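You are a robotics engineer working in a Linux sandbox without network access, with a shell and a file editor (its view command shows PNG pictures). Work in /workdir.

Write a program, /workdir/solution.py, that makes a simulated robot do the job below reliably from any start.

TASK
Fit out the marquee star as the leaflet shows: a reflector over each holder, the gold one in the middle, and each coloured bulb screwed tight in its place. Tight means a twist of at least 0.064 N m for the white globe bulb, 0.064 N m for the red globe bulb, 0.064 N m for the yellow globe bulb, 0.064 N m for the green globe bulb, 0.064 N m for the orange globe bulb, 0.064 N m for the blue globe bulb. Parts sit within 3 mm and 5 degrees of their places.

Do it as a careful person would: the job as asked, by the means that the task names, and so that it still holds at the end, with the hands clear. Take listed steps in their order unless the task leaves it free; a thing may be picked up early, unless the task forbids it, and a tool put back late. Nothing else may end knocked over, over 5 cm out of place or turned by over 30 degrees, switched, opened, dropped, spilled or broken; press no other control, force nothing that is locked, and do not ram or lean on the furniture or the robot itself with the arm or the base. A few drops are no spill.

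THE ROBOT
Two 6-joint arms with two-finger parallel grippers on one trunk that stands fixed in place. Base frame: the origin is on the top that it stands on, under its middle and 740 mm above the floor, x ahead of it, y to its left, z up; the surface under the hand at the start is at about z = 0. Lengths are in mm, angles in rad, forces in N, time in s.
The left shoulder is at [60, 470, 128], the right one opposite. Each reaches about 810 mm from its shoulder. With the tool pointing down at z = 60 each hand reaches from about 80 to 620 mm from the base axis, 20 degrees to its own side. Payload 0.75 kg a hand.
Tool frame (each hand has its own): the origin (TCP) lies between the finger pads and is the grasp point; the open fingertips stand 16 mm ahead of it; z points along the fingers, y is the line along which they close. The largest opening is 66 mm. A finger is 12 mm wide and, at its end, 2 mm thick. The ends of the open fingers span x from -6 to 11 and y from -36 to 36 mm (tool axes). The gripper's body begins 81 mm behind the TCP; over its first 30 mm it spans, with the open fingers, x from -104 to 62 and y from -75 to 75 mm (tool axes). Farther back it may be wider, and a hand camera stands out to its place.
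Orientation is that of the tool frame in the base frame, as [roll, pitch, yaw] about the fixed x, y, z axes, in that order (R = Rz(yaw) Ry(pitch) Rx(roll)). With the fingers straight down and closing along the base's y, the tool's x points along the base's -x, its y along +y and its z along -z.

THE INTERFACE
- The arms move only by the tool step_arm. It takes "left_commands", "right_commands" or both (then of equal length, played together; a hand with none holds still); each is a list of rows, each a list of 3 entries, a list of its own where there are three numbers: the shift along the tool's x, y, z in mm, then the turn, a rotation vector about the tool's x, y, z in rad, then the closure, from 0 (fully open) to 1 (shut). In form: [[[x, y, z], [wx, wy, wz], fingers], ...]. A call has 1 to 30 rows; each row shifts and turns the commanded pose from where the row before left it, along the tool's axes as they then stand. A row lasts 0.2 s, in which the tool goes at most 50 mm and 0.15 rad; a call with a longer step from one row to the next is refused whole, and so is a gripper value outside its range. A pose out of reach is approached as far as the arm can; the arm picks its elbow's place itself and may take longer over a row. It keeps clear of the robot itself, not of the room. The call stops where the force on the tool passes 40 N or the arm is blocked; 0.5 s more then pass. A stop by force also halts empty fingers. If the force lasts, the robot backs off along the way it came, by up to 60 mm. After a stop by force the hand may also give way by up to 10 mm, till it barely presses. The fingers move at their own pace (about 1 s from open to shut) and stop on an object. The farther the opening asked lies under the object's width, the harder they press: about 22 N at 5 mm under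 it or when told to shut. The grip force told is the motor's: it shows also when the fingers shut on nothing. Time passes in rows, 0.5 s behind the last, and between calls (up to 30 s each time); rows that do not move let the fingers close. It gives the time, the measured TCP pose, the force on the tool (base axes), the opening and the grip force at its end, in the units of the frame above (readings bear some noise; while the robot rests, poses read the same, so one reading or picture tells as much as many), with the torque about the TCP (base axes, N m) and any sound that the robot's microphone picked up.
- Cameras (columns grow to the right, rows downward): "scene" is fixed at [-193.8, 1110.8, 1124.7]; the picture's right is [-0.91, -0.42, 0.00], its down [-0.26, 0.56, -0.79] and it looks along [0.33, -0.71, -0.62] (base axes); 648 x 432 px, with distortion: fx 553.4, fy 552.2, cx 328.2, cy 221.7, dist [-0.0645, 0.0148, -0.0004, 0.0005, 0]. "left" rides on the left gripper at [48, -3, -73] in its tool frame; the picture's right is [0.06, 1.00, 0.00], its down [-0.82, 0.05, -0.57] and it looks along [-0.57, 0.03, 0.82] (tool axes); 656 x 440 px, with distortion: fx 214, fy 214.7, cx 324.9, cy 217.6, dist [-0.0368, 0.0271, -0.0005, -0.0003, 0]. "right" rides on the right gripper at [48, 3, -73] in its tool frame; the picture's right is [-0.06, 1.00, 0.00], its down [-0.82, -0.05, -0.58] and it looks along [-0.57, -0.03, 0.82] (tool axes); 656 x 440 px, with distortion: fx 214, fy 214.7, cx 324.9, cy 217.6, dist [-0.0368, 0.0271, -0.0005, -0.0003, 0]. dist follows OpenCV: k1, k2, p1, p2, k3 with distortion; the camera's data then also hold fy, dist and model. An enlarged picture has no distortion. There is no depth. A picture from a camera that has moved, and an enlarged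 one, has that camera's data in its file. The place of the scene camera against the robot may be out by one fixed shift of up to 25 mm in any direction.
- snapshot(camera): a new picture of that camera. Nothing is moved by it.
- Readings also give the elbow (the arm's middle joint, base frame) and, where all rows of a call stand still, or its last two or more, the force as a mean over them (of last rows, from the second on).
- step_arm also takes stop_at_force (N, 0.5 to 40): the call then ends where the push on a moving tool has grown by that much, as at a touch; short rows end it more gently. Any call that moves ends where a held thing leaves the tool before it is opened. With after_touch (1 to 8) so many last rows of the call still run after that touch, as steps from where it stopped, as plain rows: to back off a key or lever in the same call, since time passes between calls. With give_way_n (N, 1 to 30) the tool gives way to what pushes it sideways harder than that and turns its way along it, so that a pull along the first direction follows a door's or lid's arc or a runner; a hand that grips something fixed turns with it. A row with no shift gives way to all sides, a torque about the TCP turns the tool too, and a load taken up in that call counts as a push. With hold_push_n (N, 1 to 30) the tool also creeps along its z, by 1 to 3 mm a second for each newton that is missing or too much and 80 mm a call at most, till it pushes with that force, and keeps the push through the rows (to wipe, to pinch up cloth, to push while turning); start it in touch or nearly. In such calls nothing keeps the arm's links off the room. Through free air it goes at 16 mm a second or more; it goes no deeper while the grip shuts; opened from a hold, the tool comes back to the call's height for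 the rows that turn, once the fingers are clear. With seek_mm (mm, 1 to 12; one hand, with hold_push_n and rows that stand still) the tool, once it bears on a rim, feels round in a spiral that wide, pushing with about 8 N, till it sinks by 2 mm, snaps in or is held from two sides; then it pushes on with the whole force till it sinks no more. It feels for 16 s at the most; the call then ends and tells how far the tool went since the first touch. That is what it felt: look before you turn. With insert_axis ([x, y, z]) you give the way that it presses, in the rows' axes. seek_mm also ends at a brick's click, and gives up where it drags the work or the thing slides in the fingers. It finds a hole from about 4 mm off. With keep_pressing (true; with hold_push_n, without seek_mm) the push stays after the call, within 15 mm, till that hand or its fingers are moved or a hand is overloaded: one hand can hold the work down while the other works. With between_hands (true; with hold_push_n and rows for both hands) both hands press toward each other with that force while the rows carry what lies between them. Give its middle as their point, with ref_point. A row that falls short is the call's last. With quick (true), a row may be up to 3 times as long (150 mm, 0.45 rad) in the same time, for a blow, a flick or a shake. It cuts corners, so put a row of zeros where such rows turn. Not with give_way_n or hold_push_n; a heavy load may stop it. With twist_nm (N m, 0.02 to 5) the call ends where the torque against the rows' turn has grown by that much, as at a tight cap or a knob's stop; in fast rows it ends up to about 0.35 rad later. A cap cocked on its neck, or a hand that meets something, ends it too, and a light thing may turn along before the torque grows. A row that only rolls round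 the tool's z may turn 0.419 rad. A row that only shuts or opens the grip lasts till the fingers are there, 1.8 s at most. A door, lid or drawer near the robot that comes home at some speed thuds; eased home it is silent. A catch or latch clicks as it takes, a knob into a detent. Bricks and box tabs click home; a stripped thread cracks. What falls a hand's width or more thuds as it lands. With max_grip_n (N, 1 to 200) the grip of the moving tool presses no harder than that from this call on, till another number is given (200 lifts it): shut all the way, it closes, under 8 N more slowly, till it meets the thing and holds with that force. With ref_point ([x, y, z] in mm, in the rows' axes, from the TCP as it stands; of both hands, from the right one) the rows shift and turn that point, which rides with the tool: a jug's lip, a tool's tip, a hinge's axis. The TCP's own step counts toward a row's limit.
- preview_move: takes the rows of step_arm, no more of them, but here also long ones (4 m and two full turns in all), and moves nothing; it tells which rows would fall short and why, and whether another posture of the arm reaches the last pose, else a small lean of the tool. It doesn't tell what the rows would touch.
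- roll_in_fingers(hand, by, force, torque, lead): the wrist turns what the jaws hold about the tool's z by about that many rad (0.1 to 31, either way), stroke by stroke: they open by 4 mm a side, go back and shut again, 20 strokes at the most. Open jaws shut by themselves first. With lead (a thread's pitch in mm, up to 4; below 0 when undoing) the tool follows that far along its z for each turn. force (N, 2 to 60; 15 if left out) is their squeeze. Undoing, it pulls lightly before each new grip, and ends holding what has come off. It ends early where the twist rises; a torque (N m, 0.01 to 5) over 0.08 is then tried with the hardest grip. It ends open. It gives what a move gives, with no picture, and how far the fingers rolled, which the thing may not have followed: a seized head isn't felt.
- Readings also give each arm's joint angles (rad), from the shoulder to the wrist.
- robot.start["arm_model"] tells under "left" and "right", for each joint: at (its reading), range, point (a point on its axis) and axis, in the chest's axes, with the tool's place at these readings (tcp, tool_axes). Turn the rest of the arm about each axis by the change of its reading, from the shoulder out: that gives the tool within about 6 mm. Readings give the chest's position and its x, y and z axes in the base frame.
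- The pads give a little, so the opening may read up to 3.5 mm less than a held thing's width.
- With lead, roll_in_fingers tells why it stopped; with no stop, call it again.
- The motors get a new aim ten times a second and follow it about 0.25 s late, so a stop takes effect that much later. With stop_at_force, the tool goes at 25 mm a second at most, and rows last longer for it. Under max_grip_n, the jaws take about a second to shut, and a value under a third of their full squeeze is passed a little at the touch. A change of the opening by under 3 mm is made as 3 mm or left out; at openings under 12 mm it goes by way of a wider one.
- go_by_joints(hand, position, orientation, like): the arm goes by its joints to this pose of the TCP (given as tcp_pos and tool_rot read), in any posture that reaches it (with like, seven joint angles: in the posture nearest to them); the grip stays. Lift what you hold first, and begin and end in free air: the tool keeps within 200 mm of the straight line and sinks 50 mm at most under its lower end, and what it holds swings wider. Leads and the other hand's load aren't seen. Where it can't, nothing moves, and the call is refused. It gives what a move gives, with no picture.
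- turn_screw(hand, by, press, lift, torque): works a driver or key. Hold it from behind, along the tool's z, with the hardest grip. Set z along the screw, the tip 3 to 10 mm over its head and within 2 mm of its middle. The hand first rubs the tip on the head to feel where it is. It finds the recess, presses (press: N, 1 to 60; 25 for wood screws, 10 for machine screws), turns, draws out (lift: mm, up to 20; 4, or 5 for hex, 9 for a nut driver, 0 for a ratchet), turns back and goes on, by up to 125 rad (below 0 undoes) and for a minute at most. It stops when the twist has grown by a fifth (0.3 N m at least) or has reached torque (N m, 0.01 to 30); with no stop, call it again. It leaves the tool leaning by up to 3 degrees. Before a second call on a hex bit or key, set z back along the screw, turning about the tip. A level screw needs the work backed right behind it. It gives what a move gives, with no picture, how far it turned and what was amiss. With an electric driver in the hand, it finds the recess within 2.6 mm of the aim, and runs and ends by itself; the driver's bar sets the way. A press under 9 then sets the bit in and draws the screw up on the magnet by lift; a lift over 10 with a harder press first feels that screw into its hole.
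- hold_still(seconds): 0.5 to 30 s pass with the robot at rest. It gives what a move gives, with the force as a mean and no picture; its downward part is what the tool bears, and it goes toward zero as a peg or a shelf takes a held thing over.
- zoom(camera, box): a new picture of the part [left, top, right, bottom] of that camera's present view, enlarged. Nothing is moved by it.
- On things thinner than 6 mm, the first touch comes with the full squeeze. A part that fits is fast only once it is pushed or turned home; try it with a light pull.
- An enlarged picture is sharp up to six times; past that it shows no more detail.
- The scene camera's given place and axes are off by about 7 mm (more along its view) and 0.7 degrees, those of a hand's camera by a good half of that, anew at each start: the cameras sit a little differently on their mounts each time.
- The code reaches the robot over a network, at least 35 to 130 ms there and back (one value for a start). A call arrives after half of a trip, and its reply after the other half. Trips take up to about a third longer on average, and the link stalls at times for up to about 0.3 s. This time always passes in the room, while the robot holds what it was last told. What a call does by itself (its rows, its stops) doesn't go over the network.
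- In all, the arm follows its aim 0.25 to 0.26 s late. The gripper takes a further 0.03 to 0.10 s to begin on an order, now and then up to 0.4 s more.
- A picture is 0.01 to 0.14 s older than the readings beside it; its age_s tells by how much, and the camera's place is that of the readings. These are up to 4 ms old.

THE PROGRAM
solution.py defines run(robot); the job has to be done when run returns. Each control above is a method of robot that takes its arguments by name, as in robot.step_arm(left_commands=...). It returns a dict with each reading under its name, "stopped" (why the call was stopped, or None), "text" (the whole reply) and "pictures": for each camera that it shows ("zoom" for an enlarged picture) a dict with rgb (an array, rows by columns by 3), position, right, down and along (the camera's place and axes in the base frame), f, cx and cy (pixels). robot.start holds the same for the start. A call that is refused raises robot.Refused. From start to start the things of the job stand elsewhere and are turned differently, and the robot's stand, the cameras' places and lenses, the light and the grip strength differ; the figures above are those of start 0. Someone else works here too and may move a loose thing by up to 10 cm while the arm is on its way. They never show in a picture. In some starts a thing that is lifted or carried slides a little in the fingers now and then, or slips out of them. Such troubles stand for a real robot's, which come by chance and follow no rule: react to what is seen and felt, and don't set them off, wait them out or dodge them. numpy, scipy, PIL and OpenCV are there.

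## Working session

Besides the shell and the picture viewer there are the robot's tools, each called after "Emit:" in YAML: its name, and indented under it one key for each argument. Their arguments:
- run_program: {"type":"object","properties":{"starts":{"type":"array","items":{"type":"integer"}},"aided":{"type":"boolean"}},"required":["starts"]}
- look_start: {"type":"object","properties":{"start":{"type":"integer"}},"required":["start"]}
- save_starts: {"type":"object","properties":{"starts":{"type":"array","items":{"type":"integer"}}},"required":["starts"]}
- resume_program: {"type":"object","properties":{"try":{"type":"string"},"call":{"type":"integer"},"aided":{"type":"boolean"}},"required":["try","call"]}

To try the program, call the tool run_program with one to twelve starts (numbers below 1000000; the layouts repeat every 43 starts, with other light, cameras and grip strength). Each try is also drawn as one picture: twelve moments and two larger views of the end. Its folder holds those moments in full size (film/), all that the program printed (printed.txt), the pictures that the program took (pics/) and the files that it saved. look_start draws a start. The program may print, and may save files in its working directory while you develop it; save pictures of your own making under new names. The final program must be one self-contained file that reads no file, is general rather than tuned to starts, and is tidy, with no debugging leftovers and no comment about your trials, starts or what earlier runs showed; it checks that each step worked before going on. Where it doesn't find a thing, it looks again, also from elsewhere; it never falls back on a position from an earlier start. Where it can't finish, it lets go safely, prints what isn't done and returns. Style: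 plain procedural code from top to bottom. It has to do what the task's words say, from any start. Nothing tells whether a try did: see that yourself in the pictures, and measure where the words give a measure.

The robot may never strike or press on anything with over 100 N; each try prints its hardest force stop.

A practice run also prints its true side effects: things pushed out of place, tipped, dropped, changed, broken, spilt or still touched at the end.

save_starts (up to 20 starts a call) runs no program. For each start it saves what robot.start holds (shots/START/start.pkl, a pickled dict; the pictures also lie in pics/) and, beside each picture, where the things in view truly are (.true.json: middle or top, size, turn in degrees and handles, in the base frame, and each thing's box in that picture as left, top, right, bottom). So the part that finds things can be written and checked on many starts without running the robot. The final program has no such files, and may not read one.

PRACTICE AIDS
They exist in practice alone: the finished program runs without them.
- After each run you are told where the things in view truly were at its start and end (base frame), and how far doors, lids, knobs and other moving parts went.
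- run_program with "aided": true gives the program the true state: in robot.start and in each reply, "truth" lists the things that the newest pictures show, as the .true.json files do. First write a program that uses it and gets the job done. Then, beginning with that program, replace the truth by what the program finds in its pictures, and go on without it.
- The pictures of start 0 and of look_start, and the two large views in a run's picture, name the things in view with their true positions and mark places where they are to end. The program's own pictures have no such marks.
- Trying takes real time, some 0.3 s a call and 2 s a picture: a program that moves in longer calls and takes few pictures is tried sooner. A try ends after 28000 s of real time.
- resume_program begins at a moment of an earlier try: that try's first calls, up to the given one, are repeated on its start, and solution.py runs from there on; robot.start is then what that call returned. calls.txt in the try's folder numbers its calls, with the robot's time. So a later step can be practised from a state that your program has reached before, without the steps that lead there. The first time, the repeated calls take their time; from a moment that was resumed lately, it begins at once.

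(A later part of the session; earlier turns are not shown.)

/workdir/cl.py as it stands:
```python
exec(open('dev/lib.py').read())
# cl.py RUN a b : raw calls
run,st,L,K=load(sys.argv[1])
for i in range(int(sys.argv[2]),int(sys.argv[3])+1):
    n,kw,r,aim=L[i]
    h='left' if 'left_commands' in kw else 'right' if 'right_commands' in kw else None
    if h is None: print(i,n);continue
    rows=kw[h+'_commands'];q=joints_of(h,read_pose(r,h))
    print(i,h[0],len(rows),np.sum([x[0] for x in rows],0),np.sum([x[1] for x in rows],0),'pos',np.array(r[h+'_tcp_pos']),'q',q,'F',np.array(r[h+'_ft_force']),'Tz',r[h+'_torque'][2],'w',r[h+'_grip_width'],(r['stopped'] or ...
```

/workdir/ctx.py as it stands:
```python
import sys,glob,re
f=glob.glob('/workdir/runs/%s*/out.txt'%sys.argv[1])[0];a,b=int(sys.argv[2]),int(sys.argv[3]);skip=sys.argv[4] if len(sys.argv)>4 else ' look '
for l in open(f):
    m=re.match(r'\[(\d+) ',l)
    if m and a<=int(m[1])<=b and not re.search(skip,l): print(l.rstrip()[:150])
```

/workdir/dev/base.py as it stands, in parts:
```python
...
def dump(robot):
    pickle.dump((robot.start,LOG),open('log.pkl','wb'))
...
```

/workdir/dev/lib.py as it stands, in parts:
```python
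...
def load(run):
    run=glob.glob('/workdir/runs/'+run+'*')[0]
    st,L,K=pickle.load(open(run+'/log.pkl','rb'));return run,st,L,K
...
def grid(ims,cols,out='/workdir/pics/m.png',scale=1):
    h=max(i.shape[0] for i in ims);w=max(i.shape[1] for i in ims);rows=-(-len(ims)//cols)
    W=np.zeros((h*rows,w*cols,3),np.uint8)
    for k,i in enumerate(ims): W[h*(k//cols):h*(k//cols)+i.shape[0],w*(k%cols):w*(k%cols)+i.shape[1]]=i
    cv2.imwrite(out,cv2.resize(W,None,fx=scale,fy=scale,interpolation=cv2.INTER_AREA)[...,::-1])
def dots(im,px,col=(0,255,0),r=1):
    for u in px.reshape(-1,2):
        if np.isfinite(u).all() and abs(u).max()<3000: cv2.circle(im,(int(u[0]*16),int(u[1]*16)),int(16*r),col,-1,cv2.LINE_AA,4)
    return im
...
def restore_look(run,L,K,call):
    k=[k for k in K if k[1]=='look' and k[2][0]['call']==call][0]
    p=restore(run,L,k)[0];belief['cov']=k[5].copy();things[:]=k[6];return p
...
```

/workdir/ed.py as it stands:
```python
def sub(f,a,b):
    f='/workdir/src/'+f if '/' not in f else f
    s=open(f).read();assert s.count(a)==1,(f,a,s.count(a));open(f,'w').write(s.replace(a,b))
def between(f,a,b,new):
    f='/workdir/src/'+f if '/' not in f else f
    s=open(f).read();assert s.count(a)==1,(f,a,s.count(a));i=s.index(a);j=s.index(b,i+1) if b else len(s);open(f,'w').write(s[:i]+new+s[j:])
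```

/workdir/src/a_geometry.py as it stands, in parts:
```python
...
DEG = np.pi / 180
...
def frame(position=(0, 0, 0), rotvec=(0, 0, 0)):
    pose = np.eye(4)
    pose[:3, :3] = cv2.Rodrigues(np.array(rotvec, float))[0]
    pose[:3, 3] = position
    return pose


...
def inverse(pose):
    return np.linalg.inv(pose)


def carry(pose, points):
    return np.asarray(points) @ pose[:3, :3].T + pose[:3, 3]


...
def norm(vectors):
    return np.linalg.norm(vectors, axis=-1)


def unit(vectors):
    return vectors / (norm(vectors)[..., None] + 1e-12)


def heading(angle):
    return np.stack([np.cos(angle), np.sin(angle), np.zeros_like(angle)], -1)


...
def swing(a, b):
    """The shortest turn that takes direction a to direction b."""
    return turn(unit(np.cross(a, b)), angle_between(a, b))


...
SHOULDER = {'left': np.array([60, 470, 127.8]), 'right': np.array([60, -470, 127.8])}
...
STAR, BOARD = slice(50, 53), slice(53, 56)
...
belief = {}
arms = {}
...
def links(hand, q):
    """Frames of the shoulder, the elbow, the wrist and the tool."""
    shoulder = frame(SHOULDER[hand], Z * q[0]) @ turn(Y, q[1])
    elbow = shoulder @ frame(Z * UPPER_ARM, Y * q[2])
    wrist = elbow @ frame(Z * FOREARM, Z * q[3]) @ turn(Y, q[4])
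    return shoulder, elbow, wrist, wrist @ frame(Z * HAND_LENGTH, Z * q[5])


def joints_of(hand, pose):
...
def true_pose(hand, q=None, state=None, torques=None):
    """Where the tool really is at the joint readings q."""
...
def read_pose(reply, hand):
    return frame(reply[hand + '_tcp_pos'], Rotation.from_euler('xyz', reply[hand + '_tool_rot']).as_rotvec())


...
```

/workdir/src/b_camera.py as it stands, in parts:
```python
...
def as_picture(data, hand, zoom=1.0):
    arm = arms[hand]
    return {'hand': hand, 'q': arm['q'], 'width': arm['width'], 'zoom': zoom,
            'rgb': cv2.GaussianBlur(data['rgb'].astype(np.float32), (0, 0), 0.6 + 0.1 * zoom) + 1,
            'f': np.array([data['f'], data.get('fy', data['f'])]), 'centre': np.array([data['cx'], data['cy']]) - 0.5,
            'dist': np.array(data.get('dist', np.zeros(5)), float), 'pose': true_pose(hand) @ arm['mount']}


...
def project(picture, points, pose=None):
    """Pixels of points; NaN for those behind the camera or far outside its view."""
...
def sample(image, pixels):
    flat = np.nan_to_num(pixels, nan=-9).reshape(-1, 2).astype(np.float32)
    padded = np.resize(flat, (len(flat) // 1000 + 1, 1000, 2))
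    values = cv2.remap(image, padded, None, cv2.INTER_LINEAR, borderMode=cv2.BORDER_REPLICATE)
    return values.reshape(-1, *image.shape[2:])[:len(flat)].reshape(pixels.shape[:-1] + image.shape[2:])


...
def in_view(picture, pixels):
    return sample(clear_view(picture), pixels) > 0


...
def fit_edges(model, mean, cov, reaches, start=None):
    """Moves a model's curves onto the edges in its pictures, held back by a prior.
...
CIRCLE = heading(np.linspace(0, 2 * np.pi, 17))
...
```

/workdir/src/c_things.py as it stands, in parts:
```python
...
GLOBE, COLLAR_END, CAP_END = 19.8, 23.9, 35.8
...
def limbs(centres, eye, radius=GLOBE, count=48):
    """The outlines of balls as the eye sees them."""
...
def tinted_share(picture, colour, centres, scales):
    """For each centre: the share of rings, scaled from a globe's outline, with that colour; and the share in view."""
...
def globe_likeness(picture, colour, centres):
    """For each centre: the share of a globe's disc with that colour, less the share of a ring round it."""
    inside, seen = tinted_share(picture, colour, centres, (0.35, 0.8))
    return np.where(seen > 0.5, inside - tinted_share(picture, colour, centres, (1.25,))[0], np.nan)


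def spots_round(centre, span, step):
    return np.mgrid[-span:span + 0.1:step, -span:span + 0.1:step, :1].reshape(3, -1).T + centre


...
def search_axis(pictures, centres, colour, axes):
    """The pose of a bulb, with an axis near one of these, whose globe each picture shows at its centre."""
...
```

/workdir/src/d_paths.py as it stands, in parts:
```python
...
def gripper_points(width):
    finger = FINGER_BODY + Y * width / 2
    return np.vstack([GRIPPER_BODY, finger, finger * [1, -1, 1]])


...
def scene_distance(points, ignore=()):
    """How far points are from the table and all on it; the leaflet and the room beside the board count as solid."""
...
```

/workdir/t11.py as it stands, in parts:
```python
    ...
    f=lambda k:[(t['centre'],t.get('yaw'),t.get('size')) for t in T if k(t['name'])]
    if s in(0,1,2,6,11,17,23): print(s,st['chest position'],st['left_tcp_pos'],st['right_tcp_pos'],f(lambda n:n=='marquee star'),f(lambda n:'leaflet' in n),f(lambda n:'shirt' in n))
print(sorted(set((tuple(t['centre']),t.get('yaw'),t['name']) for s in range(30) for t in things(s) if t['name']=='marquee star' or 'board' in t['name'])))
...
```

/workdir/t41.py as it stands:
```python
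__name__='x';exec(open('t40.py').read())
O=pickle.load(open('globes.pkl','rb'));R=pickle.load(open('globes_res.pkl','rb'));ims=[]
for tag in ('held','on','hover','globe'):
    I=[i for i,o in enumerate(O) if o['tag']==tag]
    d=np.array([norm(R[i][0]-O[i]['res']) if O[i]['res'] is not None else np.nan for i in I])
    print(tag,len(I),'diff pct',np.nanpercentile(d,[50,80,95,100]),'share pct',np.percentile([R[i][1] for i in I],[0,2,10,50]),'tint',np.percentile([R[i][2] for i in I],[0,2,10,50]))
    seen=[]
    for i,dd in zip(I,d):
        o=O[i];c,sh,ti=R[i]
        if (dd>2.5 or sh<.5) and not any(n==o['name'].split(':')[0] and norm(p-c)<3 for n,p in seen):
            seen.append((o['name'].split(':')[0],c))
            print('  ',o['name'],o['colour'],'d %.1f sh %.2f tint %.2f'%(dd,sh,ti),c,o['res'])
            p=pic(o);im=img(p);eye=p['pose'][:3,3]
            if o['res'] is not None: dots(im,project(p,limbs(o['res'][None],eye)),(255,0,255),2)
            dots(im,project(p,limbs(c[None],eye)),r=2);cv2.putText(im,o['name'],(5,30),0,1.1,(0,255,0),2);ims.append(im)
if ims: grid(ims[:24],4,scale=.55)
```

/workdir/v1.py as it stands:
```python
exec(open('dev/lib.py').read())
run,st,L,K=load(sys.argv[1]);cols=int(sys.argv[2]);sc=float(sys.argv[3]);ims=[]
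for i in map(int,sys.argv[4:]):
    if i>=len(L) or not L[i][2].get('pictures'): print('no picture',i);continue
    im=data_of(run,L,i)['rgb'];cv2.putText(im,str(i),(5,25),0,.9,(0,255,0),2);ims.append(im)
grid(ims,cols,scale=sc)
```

View /workdir/pics/m.png

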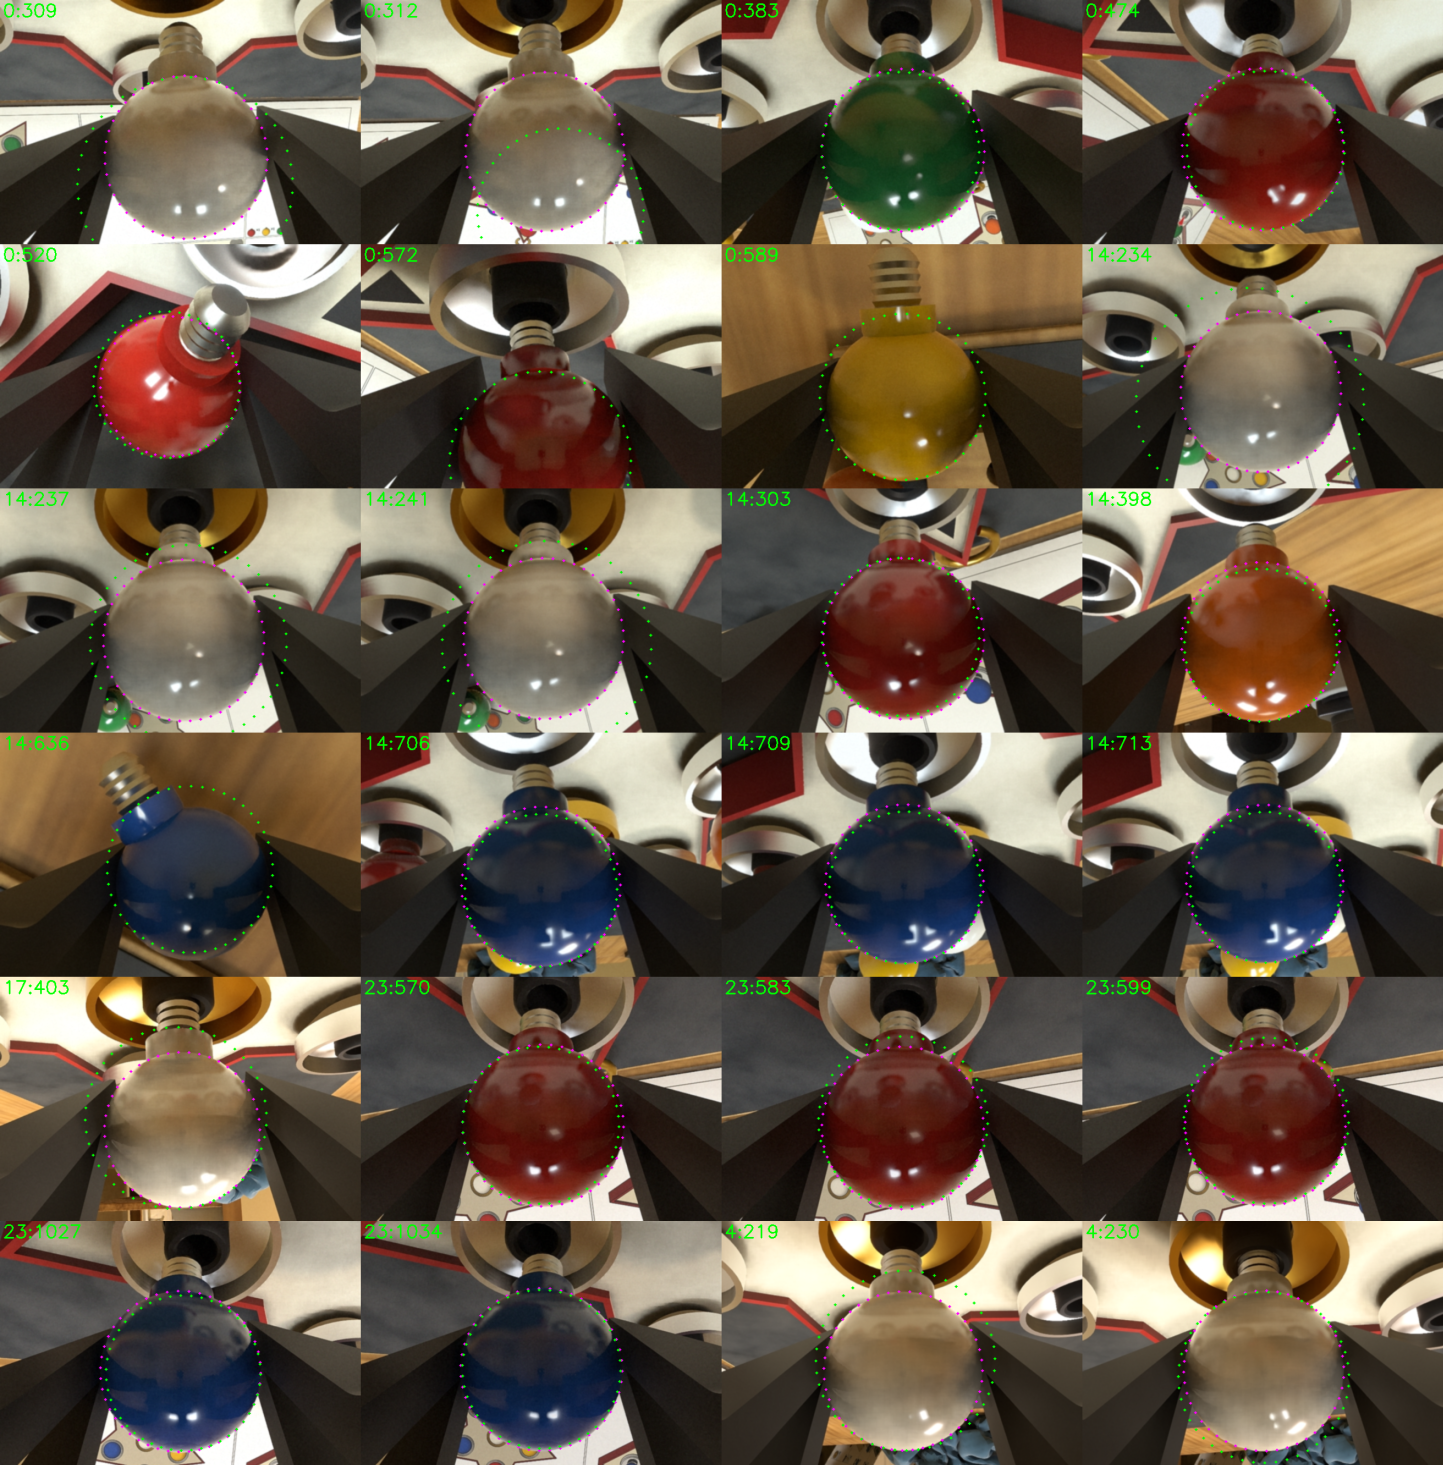

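```bash
cd /workdir; cat > t40.py <<'EOF'
exec(open('dev/lib.py').read())
import time
def limb_points(picture, near, span):
    """Sights to the sharp edges that rays from a globe's rough middle cross, the number of each one's ray, and its strength."""
    eye = picture['pose'][:3, 3]
    across = frame(near) @ swing(Z, eye - near)
    radii = np.arange(max(GLOBE - span, 5), GLOBE + span, 0.1)
    points = carry(across, heading(np.arange(72) * 5 * DEG)[:, None] * radii[:, None])
    pixels = project(picture, points)
    light = np.sqrt(picture['rgb'])
    dx, dy = (sample(cv2.Sobel(light, -1, *order) / 8, pixels) for order in ((1, 0), (0, 1)))
    out = unit(np.gradient(pixels, axis=1))
    slope = norm(dx * out[..., :1] + dy * out[..., 1:])
    slope = np.nan_to_num(slope * in_view(picture, pixels))
    sharp = slope - SH*ndimage.uniform_filter1d(slope, 25, axis=1)
    peaks = (slope == ndimage.maximum_filter1d(slope, 7, axis=1)) & (sharp > 0.04)
    peaks &= sharp >= np.sort(sharp * peaks, 1)[:, -5:-4]
    return unit(points[peaks] - eye), np.nonzero(peaks)[0], np.tanh(sharp[peaks] / KK)
def fit_globe2(picture, colour, near, span, depth):
    eye = picture['pose'][:3, 3]
    sights, rays, weights = limb_points(picture, near, span)
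    if len(sights)<10: return near,0
    picks = np.random.default_rng(0).choice(len(sights), (20000, 3), p=weights/weights.sum())
    a, b, c = np.moveaxis(sights[picks], 1, 0)
    axes = unit(np.cross(b - a, c - a))
    axes *= np.sign((axes * a).sum(1))[:, None]
    cosines = (axes * a).sum(1)
    centres = eye + axes * (GLOBE / np.sqrt(np.maximum(1 - cosines ** 2, 1e-6)))[:, None]
    along_sight = frame(near) @ swing(Z, eye - near)
    spots = carry(inverse(along_sight), centres)
    ok = (norm(spots[:, :2]) < span) & (np.abs(spots[:, 2]) < depth)
    if not ok.any(): return near,0
    axes,cosines,centres,spots=axes[ok],cosines[ok],centres[ok],spots[ok]
    gaps = (sights @ axes.T - cosines) * norm(centres - eye) ** 2 / GLOBE
    score = weights @ np.exp(-(gaps / GG) ** 2)
    top=np.argsort(-score)[:200]
    tint = tinted_share(picture, colour, centres[top], (0.4, 0.85))[0] - tinted_share(picture, colour, centres[top], (1.15,))[0]
    best=top[(score[top]+WT*tint).argmax()]
    x, _, counts = fit_edges(lambda x: [(picture, any_edge, project(picture, limbs(carry(along_sight, x[None]), eye)))],
                             spots[best], np.diag([1, 1, 4]) ** 2, (1.2, 1))
    return carry(along_sight, x), counts[0, 0] / max(counts[0, 1], 24)
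def pic(o):
    arms[o['hand']].update(mount=o['mount'],width=o['width']);belief['mean']=np.zeros(56)
    p=as_picture(o['data'],o['hand'],o['zoom']);p['pose']=o['pose'];return p
KK,WT,GG,SH=.25,8,.22,.7
if __name__=='__main__':
    O=pickle.load(open('globes.pkl','rb'));R=[];t=time.time()
    for i,o in enumerate(O):
        p=pic(o);near=o['near']
        if o['tag']=='globe':
            centres = spots_round(near,32,2);lk=np.nan_to_num(globe_likeness(p,o['colour'],centres));near=centres[lk>lk.max()-.04].mean(0)
        sp=(16,40) if o['tag']=='globe' else (14,20)
        c,sh=fit_globe2(p,o['colour'],near,*sp);R.append((c,sh,tinted_share(p,o['colour'],c[None],(.35,.8))[0][0]))
    print(time.time()-t);pickle.dump(R,open('globes_res.pkl','wb'))
EOF
python3 t40.py && python3 t41.py
```

```text
51.07358384132385
held 253 diff pct [0.06 0.14 0.85 3.12] share pct [0.5  0.68 0.75 0.88] tint [0.25 0.35 0.47 0.71]
   5:716 yellow d 3.1 sh 0.76 tint 0.83 [ 512.51 -288.38   57.61] [ 511.73 -286.31   55.41]
on 160 diff pct [0.01 0.04 0.89 1.82] share pct [0.07 0.71 0.79 0.87] tint [0.   0.53 0.65 0.82]
   4:501 yellow d nan sh 0.07 tint 0.00 [391.18  29.81  88.  ] None
   4:620 green d nan sh 0.08 tint 0.00 [300.23   4.4   84.73] None
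hover 64 diff pct [0.04 0.1  0.51 0.98] share pct [0.69 0.8  0.83 0.94] tint [0.28 0.43 0.72 0.94]
globe 235 diff pct [ 0.02  2.04  2.76 24.05] share pct [0.46 0.64 0.77 0.9 ] tint [0.33 0.37 0.6  0.88]
   0:810 orange d 12.1 sh 0.85 tint 0.82 [289.9  -95.47  72.  ] [290.63 -93.02  60.16]
   14:589 green d 3.0 sh 0.79 tint 0.80 [ 536.27 -219.49   30.54] [ 537.85 -218.18   28.35]
   14:622 blue d 3.2 sh 0.88 tint 0.73 [ 352.82 -460.45   19.06] [ 354.13 -460.16   16.19]
   14:669 red d 24.0 sh 0.90 tint 0.74 [429.18 -55.74  78.36] [437.74 -45.72  58.24]
   14:693 blue d 2.7 sh 0.96 tint 0.65 [ 358.25 -492.83   19.93] [ 360.06 -491.77   18.28]
   14:766 blue d 17.3 sh 0.85 tint 0.60 [359.6  -91.15  64.72] [367.19 -80.32  53.59]
   23:651 green d 4.8 sh 0.79 tint 0.88 [ 454.5  -187.02   30.76] [ 455.22 -185.78   26.21]
   23:1004 blue d 2.6 sh 0.98 tint 0.71 [ 256.73 -485.66   19.66] [ 257.65 -485.63   17.26]
   23:1159 orange d 3.8 sh 0.46 tint 0.83 [  45.56 -141.86   37.5 ] [  45.38 -139.33   34.67]
   4:527 green d 2.7 sh 0.73 tint 1.00 [ 523.78 -255.5    32.12] [ 525.19 -254.71   29.9 ]
   4:740 blue d 2.6 sh 0.90 tint 0.69 [ 278.41 -534.41   20.81] [ 279.49 -534.56   18.47]
   5:573 orange d 9.4 sh 0.98 tint 0.88 [271.76 -87.56  72.06] [271.61 -84.12  63.29]
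```

```bash
cd /workdir; cat > /tmp/e.py <<'EOF'
import sys;sys.path.insert(0,'/workdir')
from ed import *
between('c_things.py','def fit_globe(','def search_axis(','''def sharp_edges(picture, plane, span):
    """The sights to sharp edges that run round a plane's origin at about a globe's radius, and their weights."""
    radii = np.arange(max(GLOBE - span, 5), GLOBE + span, 0.1)
    points = carry(plane, heading(np.arange(72) * 5 * DEG)[:, None] * radii[:, None])
    pixels = project(picture, points)
    dx, dy = (sample(cv2.Sobel(np.sqrt(picture['rgb']), -1, *order) / 8, pixels) for order in ((1, 0), (0, 1)))
    outwards = unit(np.gradient(pixels, axis=1))
    slope = np.nan_to_num(norm(dx * outwards[..., :1] + dy * outwards[..., 1:]) * in_view(picture, pixels))
    sharpness = slope - 0.7 * ndimage.uniform_filter1d(slope, 25, axis=1)
    peaks = (slope == ndimage.maximum_filter1d(slope, 7, axis=1)) & (sharpness > 0.04)
    peaks &= sharpness >= np.sort(sharpness * peaks, 1)[:, -5:-4]
    return unit(points[peaks] - picture['pose'][:3, 3]), np.tanh(4 * sharpness[peaks])


def fit_globe(picture, colour, near, span, depth):
    """The centre of a globe near a point, and the share of its outline that was found.

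    Any three sights give a cone; the globe fills the one that most of the other sights lie on."""
    eye = picture['pose'][:3, 3]
    plane = frame(near) @ swing(Z, eye - near)
    sights, weights = sharp_edges(picture, plane, span)
    if len(sights) < 10:
        return near, 0
    a, b, c = sights[np.random.default_rng(0).choice(len(sights), (3, 20000), p=weights / weights.sum())]
    axes = unit(np.cross(b - a, c - a))
    cosines = (axes * a).sum(1)
    distances = GLOBE * np.sign(cosines) / np.sqrt(np.maximum(1 - cosines ** 2, 1e-6))
    spots = carry(inverse(plane), eye + axes * distances[:, None])
    close = (norm(spots[:, :2]) < span) & (np.abs(spots[:, 2]) < depth)
    if not close.any():
        return near, 0
    gaps = (sights @ axes[close].T - cosines[close]) * distances[close] ** 2 / GLOBE
    support = weights @ np.exp(-(gaps / 0.22) ** 2)
    best = np.argsort(-support)[:200]
    spots = spots[close][best]
    start = spots[(support[best] + 8 * np.nan_to_num(globe_likeness(picture, colour, carry(plane, spots)))).argmax()]
    x, _, counts = fit_edges(lambda x: [(picture, any_edge, project(picture, limbs(carry(plane, x[None]), eye)))],
                             start, np.diag([1, 1, 4]) ** 2, (1.2, 1))
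    return carry(plane, x), counts[0, 0] / max(counts[0, 1], 24)


def find_globe(picture, colour, near, depth=20):
    """The centre of a globe that is at or close to a point of an enlarged picture; None if it is not there."""
    centre, share = fit_globe(picture, colour, near, 14, depth)
    tinted = tinted_share(picture, colour, centre[None], (0.35, 0.8))[0]
    return centre if share > 0.45 and tinted > 0.15 else None


def search_globe(pictures, colour, near, span=32):
    """The centre of a globe of that colour near a point, from a picture and its enlargement; None if there is none."""
    centres = spots_round(near, span, 2)
    likeness = np.nan_to_num(globe_likeness(pictures[0], colour, centres))
    rough = fit_globe(pictures[1], colour, centres[likeness > likeness.max() - 0.04].mean(0), 16, 45)[0]
    return find_globe(pictures[1], colour, rough, 30)


''')
EOF
python3 /tmp/e.py; cat > t40.py <<'EOF'
exec(open('dev/lib.py').read())
import time
def pic(o):
    arms[o['hand']].update(mount=o['mount'],width=o['width']);belief['mean']=np.zeros(56)
    p=as_picture(o['data'],o['hand'],o['zoom']);p['pose']=o['pose'];return p
if __name__=='__main__':
    O=pickle.load(open('globes.pkl','rb'));R=[];t=time.time()
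    for i,o in enumerate(O):
        p=pic(o);near=o['near']
        c=search_globe([p,p],o['colour'],near) if o['tag']=='globe' else find_globe(p,o['colour'],near)
        R.append((near,0,0) if c is None else (c,1,tinted_share(p,o['colour'],c[None],(.35,.8))[0][0]))
    print(time.time()-t);pickle.dump(R,open('globes_res.pkl','wb'))
EOF
python3 t40.py && python3 t41.py | cut -c1-110; grep -h "STOPPED" runs/022_start{0,4,23,5}/out.txt | grep -v "torque grew" | cut -c1-200
```

```text
65.52046847343445
held 253 diff pct [0.05 0.13 0.85 3.13] share pct [1. 1. 1. 1.] tint [0.25 0.35 0.47 0.71]
   0:520 red d 2.8 sh 1.00 tint 0.69 [ 441.09 -107.84   54.07] [ 441.42 -108.34   51.35]
   5:716 yellow d 3.1 sh 1.00 tint 0.83 [ 512.51 -288.38   57.62] [ 511.73 -286.31   55.41]
on 160 diff pct [0.01 0.04 0.93 1.82] share pct [0. 1. 1. 1.] tint [0.   0.53 0.65 0.82]
   14:741 blue d nan sh 0.00 tint 0.00 [ 371.14 -130.07   84.5 ] None
   4:501 yellow d nan sh 0.00 tint 0.00 [378.58  36.79  78.6 ] None
   4:620 green d nan sh 0.00 tint 0.00 [287.2    7.04  72.02] None
hover 64 diff pct [0.04 0.1  0.33 0.99] share pct [1. 1. 1. 1.] tint [0.28 0.43 0.72 0.94]
globe 235 diff pct [ 0.02  2.06  3.06 24.05] share pct [1. 1. 1. 1.] tint [0.33 0.37 0.6  0.88]
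   0:810 orange d 12.1 sh 1.00 tint 0.82 [289.9  -95.46  71.98] [290.63 -93.02  60.16]
   14:589 green d 3.0 sh 1.00 tint 0.80 [ 536.27 -219.49   30.55] [ 537.85 -218.18   28.35]
   14:622 blue d 4.7 sh 1.00 tint 0.71 [ 352.53 -460.39   20.65] [ 354.13 -460.16   16.19]
   14:669 red d 24.1 sh 1.00 tint 0.74 [429.18 -55.74  78.36] [437.74 -45.72  58.24]
   14:693 blue d 2.7 sh 1.00 tint 0.65 [ 358.23 -492.83   19.96] [ 360.06 -491.77   18.28]
   14:766 blue d 17.3 sh 1.00 tint 0.60 [359.6  -91.14  64.71] [367.19 -80.32  53.59]
   23:651 green d 4.8 sh 1.00 tint 0.88 [ 454.5  -187.02   30.76] [ 455.22 -185.78   26.21]
   23:901 orange d 21.2 sh 1.00 tint 0.94 [  43.04 -126.88   20.88] [  45.77 -141.08   36.41]
   23:1004 blue d 2.6 sh 1.00 tint 0.71 [ 256.73 -485.66   19.65] [ 257.65 -485.63   17.26]
   4:527 green d 2.8 sh 1.00 tint 1.00 [ 523.77 -255.51   32.15] [ 525.19 -254.71   29.9 ]
   5:573 orange d 9.4 sh 1.00 tint 0.88 [271.76 -87.56  72.06] [271.61 -84.12  63.29]
[638 706] STOPPED step_arm stopped in row 1 (right hand): the held thing left the tool; the commanded pose is now the measured one
[728 798] STOPPED step_arm stopped in row 1 (right hand): the held thing left the tool; the commanded pose is now the measured one
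[1021 1175] STOPPED step_arm stopped in row 2 (right hand): the arm was blocked (upper arm on something outside); the commanded pose is now the measured one
[1022 1176] STOPPED step_arm stopped in row 4 (right hand): the arm was blocked (upper arm on something outside); the commanded pose is now the measured one
[1023 1178] STOPPED step_arm stopped in row 3 (right hand): the force on the tool passed its limit at 40 N (the readings are from after the stop); the commanded pose is now the measured one
[1024 1179] STOPPED step_arm stopped in row 3 (right hand): the arm was blocked (upper arm on something outside); the commanded pose is now the measured one
[1025 1180] STOPPED step_arm stopped in row 3 (right hand): the arm was blocked (upper arm on something outside); the commanded pose is now the measured one
[1026 1182] STOPPED step_arm stopped in row 3 (right hand): the arm was blocked (upper arm on something outside); the commanded pose is now the measured one
[1027 1183] STOPPED step_arm stopped in row 3 (right hand): the arm was blocked (upper arm on something outside); the commanded pose is now the measured one
[1034 1191] STOPPED step_arm stopped in row 3 (right hand): the force on the tool passed its limit at 40 N (the readings are from after the stop); the commanded pose is now the measured one
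[1041 1200] STOPPED step_arm stopped in row 3 (right hand): the arm was blocked (upper arm on something outside); the commanded pose is now the measured one
[1042 1201] STOPPED step_arm stopped in row 3 (right hand): the arm was blocked (upper arm on something outside); the commanded pose is now the measured one
[1043 1202] STOPPED step_arm stopped in row 3 (right hand): the arm was blocked (upper arm on something outside); the commanded pose is now the measured one
[1044 1204] STOPPED step_arm stopped in row 3 (right hand): the arm was blocked (upper arm on something outside); the commanded pose is now the measured one
[1045 1205] STOPPED step_arm stopped in row 3 (right hand): the arm was blocked (upper arm on something outside); the commanded pose is now the measured one
[1046 1206] STOPPED step_arm stopped in row 4 (right hand): the force on the tool passed its limit at 40 N (the readings are from after the stop); the commanded pose is now the measured one
[1047 1208] STOPPED step_arm stopped in row 3 (right hand): the arm was blocked (upper arm on something outside); the commanded pose is now the measured one
[1054 1216] STOPPED step_arm stopped in row 3 (right hand): the arm was blocked (upper arm on something outside); the commanded pose is now the measured one
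[1061 1224] STOPPED step_arm stopped in row 3 (right hand): the arm was blocked (upper arm on something outside); the commanded pose is now the measured one
[498 574] STOPPED step_arm stopped in row 6 (left hand): the held thing left the tool; the commanded pose is now the measured one
[656 786] STOPPED step_arm stopped in row 9 (right hand): the force on the tool passed its limit at 57 N (the readings are from after the stop); the commanded pose is now the measured one
[664 794] STOPPED step_arm stopped in row 9 (right hand): the force on the tool passed its limit at 54 N (the readings are from after the stop); the commanded pose is now the measured one
[713 860] STOPPED step_arm stopped in row 9 (right hand): the force on the tool passed its limit at 50 N (the readings are from after the stop); the commanded pose is now the measured one
[721 869] STOPPED step_arm stopped in row 9 (right hand): the force on the tool passed its limit at 49 N (the readings are from after the stop); the commanded pose is now the measured one
[745 902] STOPPED step_arm stopped in row 9 (right hand): the force on the tool passed its limit at 49 N (the readings are from after the stop); the commanded pose is now the measured one
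[753 910] STOPPED step_arm stopped in row 9 (right hand): the force on the tool passed its limit at 45 N (the readings are from after the stop); the commanded pose is now the measured one
[820 997] STOPPED step_arm stopped in row 9 (right hand): the force on the tool passed its limit at 51 N (the readings are from after the stop); the commanded pose is now the measured one
[828 1006] STOPPED step_arm stopped in row 9 (right hand): the force on the tool passed its limit at 51 N (the readings are from after the stop); the commanded pose is now the measured one
[152 185] STOPPED step_arm stopped in row 1 (right hand): the held thing left the tool; the commanded pose is now the measured one
[484 560] STOPPED step_arm stopped in row 5 (right hand): the arm was blocked (hand on something outside); the commanded pose is now the measured one
[849 1020] STOPPED step_arm stopped in row 1 (right hand): the force on the tool passed its limit at 44 N (the readings are from after the stop); the commanded pose is now the measured one
```

```bash
cd /workdir; rm globes.pkl; python3 cl.py 022_start0 1014 1022; python3 ctx.py 022_start0 1014 1022; echo; python3 cl.py 022_start4 648 656;  python3 ctx.py 022_start4 648 657; echo; python3 cl.py 022_start23 476 484;  python3 ctx.py 022_start23 470 485; echo;  python3 cl.py 022_start23 842 849;  python3 ctx.py 022_start23 836 850; ls runs/022_start0/film | tr '\n' ' '
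```

```text
1014 l 10 [  7.32 -38.91  41.91] [0.04 0.18 1.06] pos [193.5 309.7 187.8] q [-0.86 -0.29  1.97 -0.01  1.47  0.69] F [ 0.2 -1.1  2.1] Tz 0.02 w 59.1 
1015 snapshot
1016 l 6 [ -2.13 182.06  -8.97] [-0.04 -0.04 -0.  ] pos [371.1 311.8 191.4] q [-0.46  0.16  1.54 -0.02  1.43  1.09] F [-4.5  1.4 -1.9] Tz 0.01 w 59.1 
1017 snapshot
1018 l 5 [ 11.11 146.23  11.94] [-0.18 -0.05  0.  ] pos [517.3 324.  189.7] q [-0.3   0.48  1.13 -0.02  1.33  1.25] F [-6.3  2.  -1.9] Tz 0.01 w 59.1 
1019 snapshot
1020 r 30 [-213.93 -135.26  -72.63] [ 1.34  0.81 -2.65] pos [ 167.7 -466.7  237.8] q [-2.91 -0.97  2.29  0.22  2.62 -0.88] F [-5.1 13.9 -0.7] Tz -0.06 w 58.2  the arm was blocked (upper arm on somet
1021 r 30 [-295.11   56.52 -118.65] [ 1.23  0.56 -1.54] pos [ 151.8 -466.7  241.9] q [-2.89 -0.93  2.24  0.18  2.57 -0.87] F [-2.4  0.3  2.1] Tz 0.04 w 58.2  the arm was blocked (upper arm on somet
1022 r 30 [-319.4    79.58 -105.15] [ 1.16  0.49 -1.61] pos [ 140.9 -472.   244.1] q [-2.88 -0.9   2.21  0.2   2.52 -0.8 ] F [-2.  -0.4  3.1] Tz -0.04 w 58.2  the force on the tool passed its limit 
[1014 1168] CHECKPOINT 1014 after call 1014
[1014 1168] === fit_bulb 5
[1021 1175] STOPPED step_arm stopped in row 2 (right hand): the arm was blocked (upper arm on something outside); the commanded pose is now the measur
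[1021 1176] TROUBLE fit_bulb stopped in row 2 (right hand): the arm was blocked (upper arm on something outside); the commanded pose is now the measur
[1021 1176] CHECKPOINT 1021 after call 1021
[1021 1176] === fit_bulb 4
[1022 1176] STOPPED step_arm stopped in row 4 (right hand): the arm was blocked (upper arm on something outside); the commanded pose is now the measur
[1022 1178] TROUBLE fit_bulb stopped in row 4 (right hand): the arm was blocked (upper arm on something outside); the commanded pose is now the measur
[1022 1178] CHECKPOINT 1022 after call 1022
[1022 1178] === fit_bulb 4

648 r 17 [-32.78 -24.9  105.79] [-0.02 -0.    1.85] pos [ 266.5 -540.1   89.3] q [-0.29 -0.12  2.18 -0.04  1.12 -0.07] F [ 0.3 -0.9  4. ] Tz 0.01 w 52.2 
649 snapshot
650 zoom
651 r 2 [ 5.9  -2.62 11.17] [-0.01 -0.21 -0.1 ] pos [ 260.1 -540.6   73.6] q [-0.34 -0.24  2.35 -0.    0.9  -0.23] F [ 5.  -0.3 -0.6] Tz 0.01 w 52.2 
652 snapshot
653 zoom
654 r 1 [0 0 0] [0 0 0] pos [ 259.2 -540.4   73. ] q [-0.34 -0.24  2.35 -0.    0.9  -0.24] F [ 5.2 -1.  -0.2] Tz -0.02 w 58.3 
655 r 16 [-0.61 16.42  9.71] [-0.42  0.51  1.53] pos [ 256.8 -527.7   68.8] q [-0.48 -0.13  2.29  0.23  1.04 -0.01] F [0.7 1.9 1.4] Tz 0.03 w 58.3  the force on the tool passed its limit 
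656 r 5 [  0.35   9.38 -54.63] [ 0.   -0.02  0.01] pos [ 256.3 -530.2  117.8] q [-0.47 -0.23  2.18  0.19  1.23  0.06] F [ 0.6  0.7 -5. ] Tz 0.06 w 58.3 
[654 784] lies [ 278.96 -536.9    19.07] tilt 65 way -102 [94 96 45 70]
[654 784] planned right [-30.36  -0.   -48.59] lean 33
[656 786] STOPPED step_arm stopped in row 9 (right hand): the force on the tool passed its limit at 57 N (the readings are from after the stop); the c
[656 789] TROUBLE fit_bulb stopped in row 9 (right hand): the force on the tool passed its limit at 57 N (the readings are from after the stop); the c
[657 790] CHECKPOINT 657 after call 657
[657 790] === fit_bulb 5

476 zoom
477 r 11 [ 12.69 -15.62  10.68] [-0.13 -0.3  -0.99] pos [ 432.5 -557.7   78. ] q [-0.42  0.3   1.82  0.47  0.92 -1.45] F [2.8 3.2 0.3] Tz -0.17 w 59.4 
478 snapshot
479 zoom
480 r 18 [-15.23  -0.05  21.33] [-0.12  0.57  1.75] pos [ 455.7 -524.8   79.7] q [-0.28  0.75  1.18  0.28  1.71  0.37] F [-1.2 21.6  8. ] Tz 2.58 w 59.4 
481 snapshot
482 zoom
483 r 5 [-39.49 -27.89  47.92] [0.01 0.03 0.19] pos [ 445.2 -519.4   34.1] q [-0.25  0.8   1.26  0.25  1.62  0.49] F [-2.2  0.2  2.2] Tz -0.03 w 59.5  the arm was blocked (hand on something 
484 r 5 [ 30.17  -1.22 -50.57] [-0.01 -0.02 -0.01] pos [ 445.2 -519.7   80.3] q [-0.25  0.74  1.2   0.25  1.74  0.52] F [-1.2 -0.1 -4.1] Tz 0.04 w 59.4 
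[473 541] refit 472 [111 138]
[473 541] seated 5 [-0.17 -0.51  1.4 ] 0.2
[473 541] CHECKPOINT 473 after call 473
[473 541] === fit_bulb 0
[480 554] lies [ 438.46 -547.27   20.69] tilt 64 way -45 [96 96 75 84]
[480 554] planned right [-30.36  -0.   -48.59] lean 32
[483 560] refit 482 [47 48 29 34]
[483 560] hover shift [ 0.37 -0.87 -1.57] turn 0.5
[484 560] STOPPED step_arm stopped in row 5 (right hand): the arm was blocked (hand on something outside); the commanded pose is now the measured one
[484 562] TROUBLE fit_bulb stopped in row 5 (right hand): the arm was blocked (hand on something outside); the commanded pose is now the measured one
[485 564] CHECKPOINT 485 after call 485
[485 564] === fit_bulb 0

842 r 5 [   5.08 -147.61   -4.56] [ 0.01 -0.   -0.01] pos [ 520.  -340.2  198.3] q [ 0.25  0.62  0.89  0.06  1.63 -1.33] F [-8.2 -2.8 -4.3] Tz -0.03 w 58.6 
843 snapshot
844 r 7 [212.61   2.17 -23.17] [0.05 0.02 0.  ] pos [ 527.6 -556.2  193.5] q [-0.21  0.61  0.92  0.06  1.61 -1.79] F [10.4 -2.5  3.2] Tz -0.02 w 58.6 
845 snapshot
846 r 5 [ -2.45 152.18   4.95] [-0.01 -0.01  0.01] pos [ 378.1 -553.8  191.5] q [-0.29  0.1   1.61  0.06  1.42 -1.88] F [ 5.8 -1.4  2.3] Tz 0.02 w 58.6 
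847 snapshot
848 r 5 [ -1.85 147.22   1.03] [-0.  0. -0.] pos [ 229.3 -552.6  190.8] q [-0.52 -0.38  2.02  0.07  1.49 -2.1 ] F [ 3.4 -1.3  2.3] Tz -0.01 w 58.6 
849 snapshot
[850 1028] spotted yellow [ 568.67 -354.87   20.  ] 0.89
[850 1028] spotted orange [  73.02 -225.52   68.  ] 0.21
[850 1028] spotted blue [ 280.43 -442.09   31.  ] 0.67
00_0s.png 01_35s.png 02_91s.png 03_142s.png 04_197s.png 05_274s.png 06_429s.png 07_592s.png 08_774s.png 09_913s.png 10_1070s.png 11_1230s.png 
```

View /workdir/start0/pics/000_scene.png

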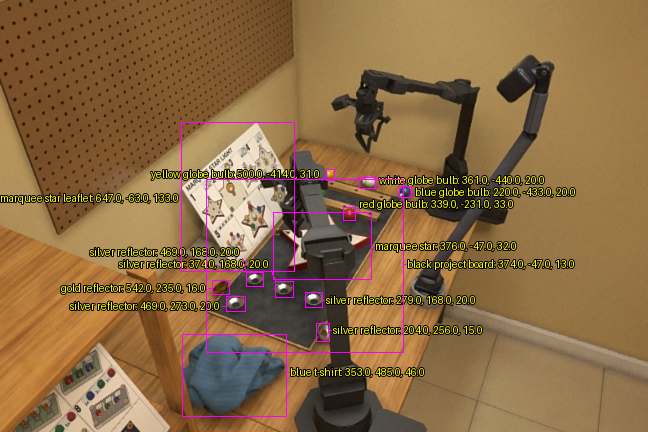

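```bash
cd /workdir; cat > t42.py <<'EOF'
exec(open('dev/lib.py').read())
for r,c,lk in (('022_start0',1020,1019),('022_start4',655,652),('022_start23',480,481),('022_start23',483,481)):
    run,st,L,K=load(r);restore_look(run,L,K,lk)
    q=joints_of('right',read_pose(L[c][2],'right'));T=true_pose('right',q);P=gripper_points(58);W=carry(T,P)
    print(r,c,'elbow',L[c][2]['right_elbow'],'wrist',links('right',q)[2][:3,3],'joints',L[c][2]['right_joint angles'],'min y',W[W[:,1].argmin()],P[W[:,1].argmin()],'min gap',scene_distance(W).min(),P[scene_distance(W).argmin()])
    # commanded path
    T0=links('right',L[c-1][3]['right'])[3];path=[]
    for row in L[c][1]['right_commands']:
        T0=T0@frame(row[0],row[1]);qq=joints_of('right',T0);W=carry(true_pose('right',qq),P);path.append((W[:,1].min(),W[:,2].min(),*qq[[0,1,3,4]]))
    print(np.array(path)[::2].T)
EOF
python3 t42.py; python3 v1.py 022_start23 2 1 481 849; python3 - <<'EOF'
import json,glob
print(open(glob.glob('/workdir/shots/0/pics/*scene*.true.json')[0]).read()[:2500])
EOF
```

```text
022_start0 1020 elbow [-224.0, -536.0, 219.0] wrist [  24.01 -478.4   376.13] joints [0.229, -1.466, 0.0, 2.484, -0.108, 1.325, 2.101] min y [  74.42 -581.98  323.71] [-104.   25. -135.] min gap 205.10903794987001 [ -2. -32.  16.]
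[[-578.5  -577.44 -583.5  -590.43 -595.98 -598.75 -597.27 -603.82 -609.48 -613.58 -609.3  -593.65 -566.49 -528.5  -489.69]
 [ 213.79  210.05  206.44  202.98  199.7   196.59  193.68  190.97  188.47  186.19  184.13  182.3   180.7   179.33  177.98]
 [  -2.79   -2.57   -2.36   -2.14   -1.92   -1.7    -1.49   -1.27   -1.05   -0.83   -0.61   -0.4    -0.18    0.04    0.26]
 [  -0.93   -0.89   -0.86   -0.82   -0.78   -0.74   -0.7    -0.66   -0.62   -0.58   -0.54   -0.51   -0.47   -0.43   -0.39]
 [   0.12    0.11    0.1     0.09    0.08    0.07    0.06    0.05    0.04    0.03    0.02    0.01    0.     -0.01   -0.02]
 [   2.62    2.55    2.47    2.4     2.33    2.25    2.18    2.11    2.03    1.96    1.89    1.81    1.74    1.66    1.59]]
022_start4 655 elbow [24.9, -452.0, 431.1] wrist [ 246.14 -566.25  264.55] joints [-0.478, -0.326, 0.0, 2.485, 0.23, 1.037, -0.014] min y [ 317.67 -637.64  190.34] [-104.  -25. -135.] min gap 20.141096136349642 [ -2. -29.  16.]
[[-620.12 -625.62 -644.19 -662.7  -677.24 -687.69 -694.15 -702.48]
 [  53.98   48.65   45.07   42.4    41.17   41.71   43.97   47.84]
 [  -0.39   -0.44   -0.49   -0.55   -0.6    -0.65   -0.7    -0.75]
 [  -0.22   -0.18   -0.13   -0.09   -0.05   -0.      0.04    0.08]
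 [   0.06    0.13    0.19    0.26    0.33    0.39    0.46    0.52]
 [   0.92    0.96    1.      1.04    1.08    1.12    1.17    1.21]]
022_start23 480 elbow [259.9, -526.9, 353.1] wrist [ 530.07 -603.52  247.6 ] joints [-0.276, 0.55, 0.0, 1.379, 0.284, 1.714, 0.368] min y [ 557.51 -649.05  136.47] [-104.  -25. -135.] min gap 20.621785837115933 [ -2. -29.  16.]
[[-659.4  -662.54 -663.62 -662.73 -660.13 -663.28 -664.44 -667.6  -679.56]
 [  57.23   52.59   49.14   47.09   45.89   45.61   47.07   50.22   54.86]
 [  -0.42   -0.41   -0.4    -0.39   -0.38   -0.37   -0.36   -0.35   -0.34]
 [   0.33    0.38    0.43    0.48    0.53    0.58    0.63    0.68    0.73]
 [   0.47    0.44    0.42    0.4     0.37    0.35    0.32    0.3     0.27]
 [   0.97    1.06    1.15    1.23    1.32    1.41    1.5     1.58    1.67]]
022_start23 483 elbow [272.0, -524.9, 341.1] wrist [ 528.54 -591.32  200.84] joints [-0.253, 0.602, 0.0, 1.456, 0.246, 1.616, 0.489] min y [ 541.76 -647.38   92.93] [-104.  -25. -135.] min gap -3.0100158699269315 [ -8. -31.   2.]
[[-657.52 -670.61 -683.42]
 [  51.72   29.24    6.69]
 [  -0.29   -0.31   -0.33]
 [   0.75    0.78    0.82]
 [   0.28    0.27    0.26]
 [   1.69    1.64    1.6 ]]
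{"time_s": 0.0, "things": [{"name": "gold reflector", "centre": [542.0, 235.0, 16.0], "size": [50.0, 50.0, 17.0], "yaw": 14.0, "tilt": 34, "foot_top_z": [-8.0, 40.0], "box": [212, 280, 229, 294]}, {"name": "silver reflector", "centre": [469.0, 273.0, 20.0], "size": [50.0, 50.0, 17.0], "yaw": -90.0, "tilt": 0, "foot_top_z": [11.0, 28.0], "box": [226, 296, 245, 311]}, {"name": "silver reflector", "centre": [279.0, 168.0, 20.0], "size": [50.0, 50.0, 17.0], "yaw": -90.0, "tilt": 0, "foot_top_z": [11.0, 28.0], "box": [305, 292, 322, 307]}, {"name": "silver reflector", "centre": [374.0, 168.0, 20.0], "size": [50.0, 50.0, 17.0], "yaw": -90.0, "tilt": 0, "foot_top_z": [11.0, 28.0], "box": [275, 281, 293, 297]}, {"name": "silver reflector", "centre": [469.0, 168.0, 20.0], "size": [50.0, 50.0, 17.0], "yaw": -90.0, "tilt": 0, "foot_top_z": [11.0, 28.0], "box": [246, 272, 263, 286]}, {"name": "silver reflector", "centre": [204.0, 256.0, 15.0], "size": [50.0, 50.0, 17.0], "yaw": -70.0, "tilt": 29, "foot_top_z": [-8.0, 39.0], "box": [316, 323, 329, 341]}, {"name": "white globe bulb", "centre": [361.0, -440.0, 20.0], "size": [39.0, 39.0, 55.0], "yaw": 12.0, "tilt": 90, "foot_top_z": [0.0, 39.0], "box": [359, 177, 375, 188]}, {"name": "red globe bulb", "centre": [339.0, -231.0, 33.0], "size": [39.0, 39.0, 55.0], "yaw": 86.0, "tilt": 100, "foot_top_z": [9.0, 57.0], "box": [343, 207, 355, 220]}, {"name": "yellow globe bulb", "centre": [500.0, -414.0, 31.0], "size": [39.0, 39.0, 55.0], "yaw": -106.0, "tilt": 90, "foot_top_z": [11.0, 50.0], "box": [326, 169, 334, 180]}, {"name": "green globe bulb", "centre": [469.0, -262.0, 42.0], "size": [39.0, 39.0, 55.0], "yaw": -90.0, "tilt": 0, "foot_top_z": [14.0, 69.0]}, {"name": "orange globe bulb", "centre": [529.0, -345.0, 31.0], "size": [39.0, 39.0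, 55.0], "yaw": 88.0, "tilt": 90, "foot_top_z": [11.0, 50.0]}, {"name": "blue globe bulb", "centre": [220.0, -433.0, 20.0], "size": [39.0, 39.0, 55.0], "yaw": 79.0, "tilt": 90, "foot_top_z": [0.0, 39.0], "box": [399, 186, 411, 197]}, {"name": "marquee star", "centre": [376.0, -47.0, 32.0], "size": [291.0, 296.0, 41.0], "yaw": -90.0, "tilt": 0, "foot_top_z": [11.0, 52.0], "box": [273, 212, 371, 279]}, {"name": "black project board", "centre": [374.0, -47.0, 13.0], "size": [740.0, 320.0, 26.0], "yaw": -90.0, "tilt": 0, "foot_top_z": [0.0, 26.0], "box": [206, 179, 403, 352]}, {"name": "marquee star leaflet", "centre": [647.0, -63.0, 133.0], "size": [420.0, 193.0, 265.0], "yaw": -89.0, "tilt"
```

View /workdir/pics/m.png

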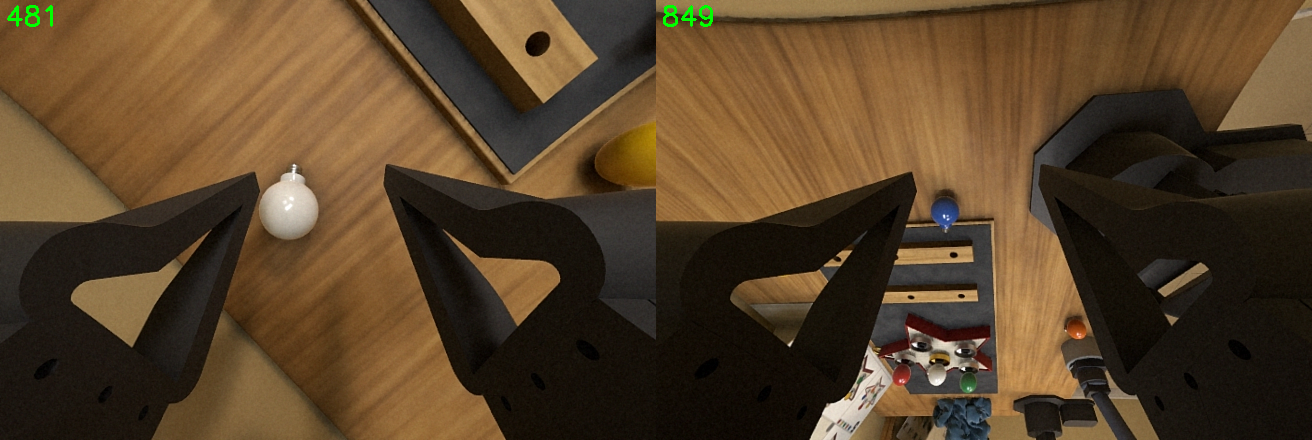

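```bash
cd /workdir; cat > t43.py <<'EOF'
exec(open('dev/lib.py').read())
ims=[]
for r in ('022_start0','022_start4','022_start5','022_start14','022_start17','022_start23'):
    run,st,L,K=load(r);C=[k for k in K if k[1]=='look' and k[2][0]['hand']=='right'][:8]
    k=min(C,key=lambda k:norm(k[2][0]['pose'][:2,3]-[230,-600]));p=restore_look(run,L,K,k[2][0]['call'])
    x,y=np.mgrid[480:-100:-1.2,-330:-760:-1.2];G=np.dstack([x,y,0*x]);px=project(p,G)
    im=(np.clip(sample(p['rgb'],px),0,255)*in_view(p,px)[...,None]).astype(np.uint8)
    for yy in (-600,-650,-700): im[::6,int((-330-yy)/1.2)]=(0,255,0)
    for rad in (60,100): dots(im,((np.array([480,-330])-(CIRCLE*rad+SHOULDER['right'])[:,:2])/1.2)[:,::-1],(255,0,255),1.5)
    cv2.putText(im,r[9:],(5,25),0,.8,(0,255,0),2);ims.append(im);print(r,belief['mean'][BOARD],st['chest position'])
grid(ims,4)
EOF
python3 t43.py
```

```text
022_start0 [366.98 -47.54  -0.01] [-0.1, 0.1, 127.8]
022_start4 [375.86 -39.81   0.01] [0.1, 0.1, 128.1]
022_start5 [373.33 -44.35   0.01] [-0.1, 0.1, 128.0]
022_start14 [371.6  -50.67  -0.01] [-0.1, -0.2, 127.9]
022_start17 [380.65 -47.27   0.01] [0.0, -0.1, 128.0]
022_start23 [372.9  -50.52  -0.  ] [-0.0, 0.0, 127.9]
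```

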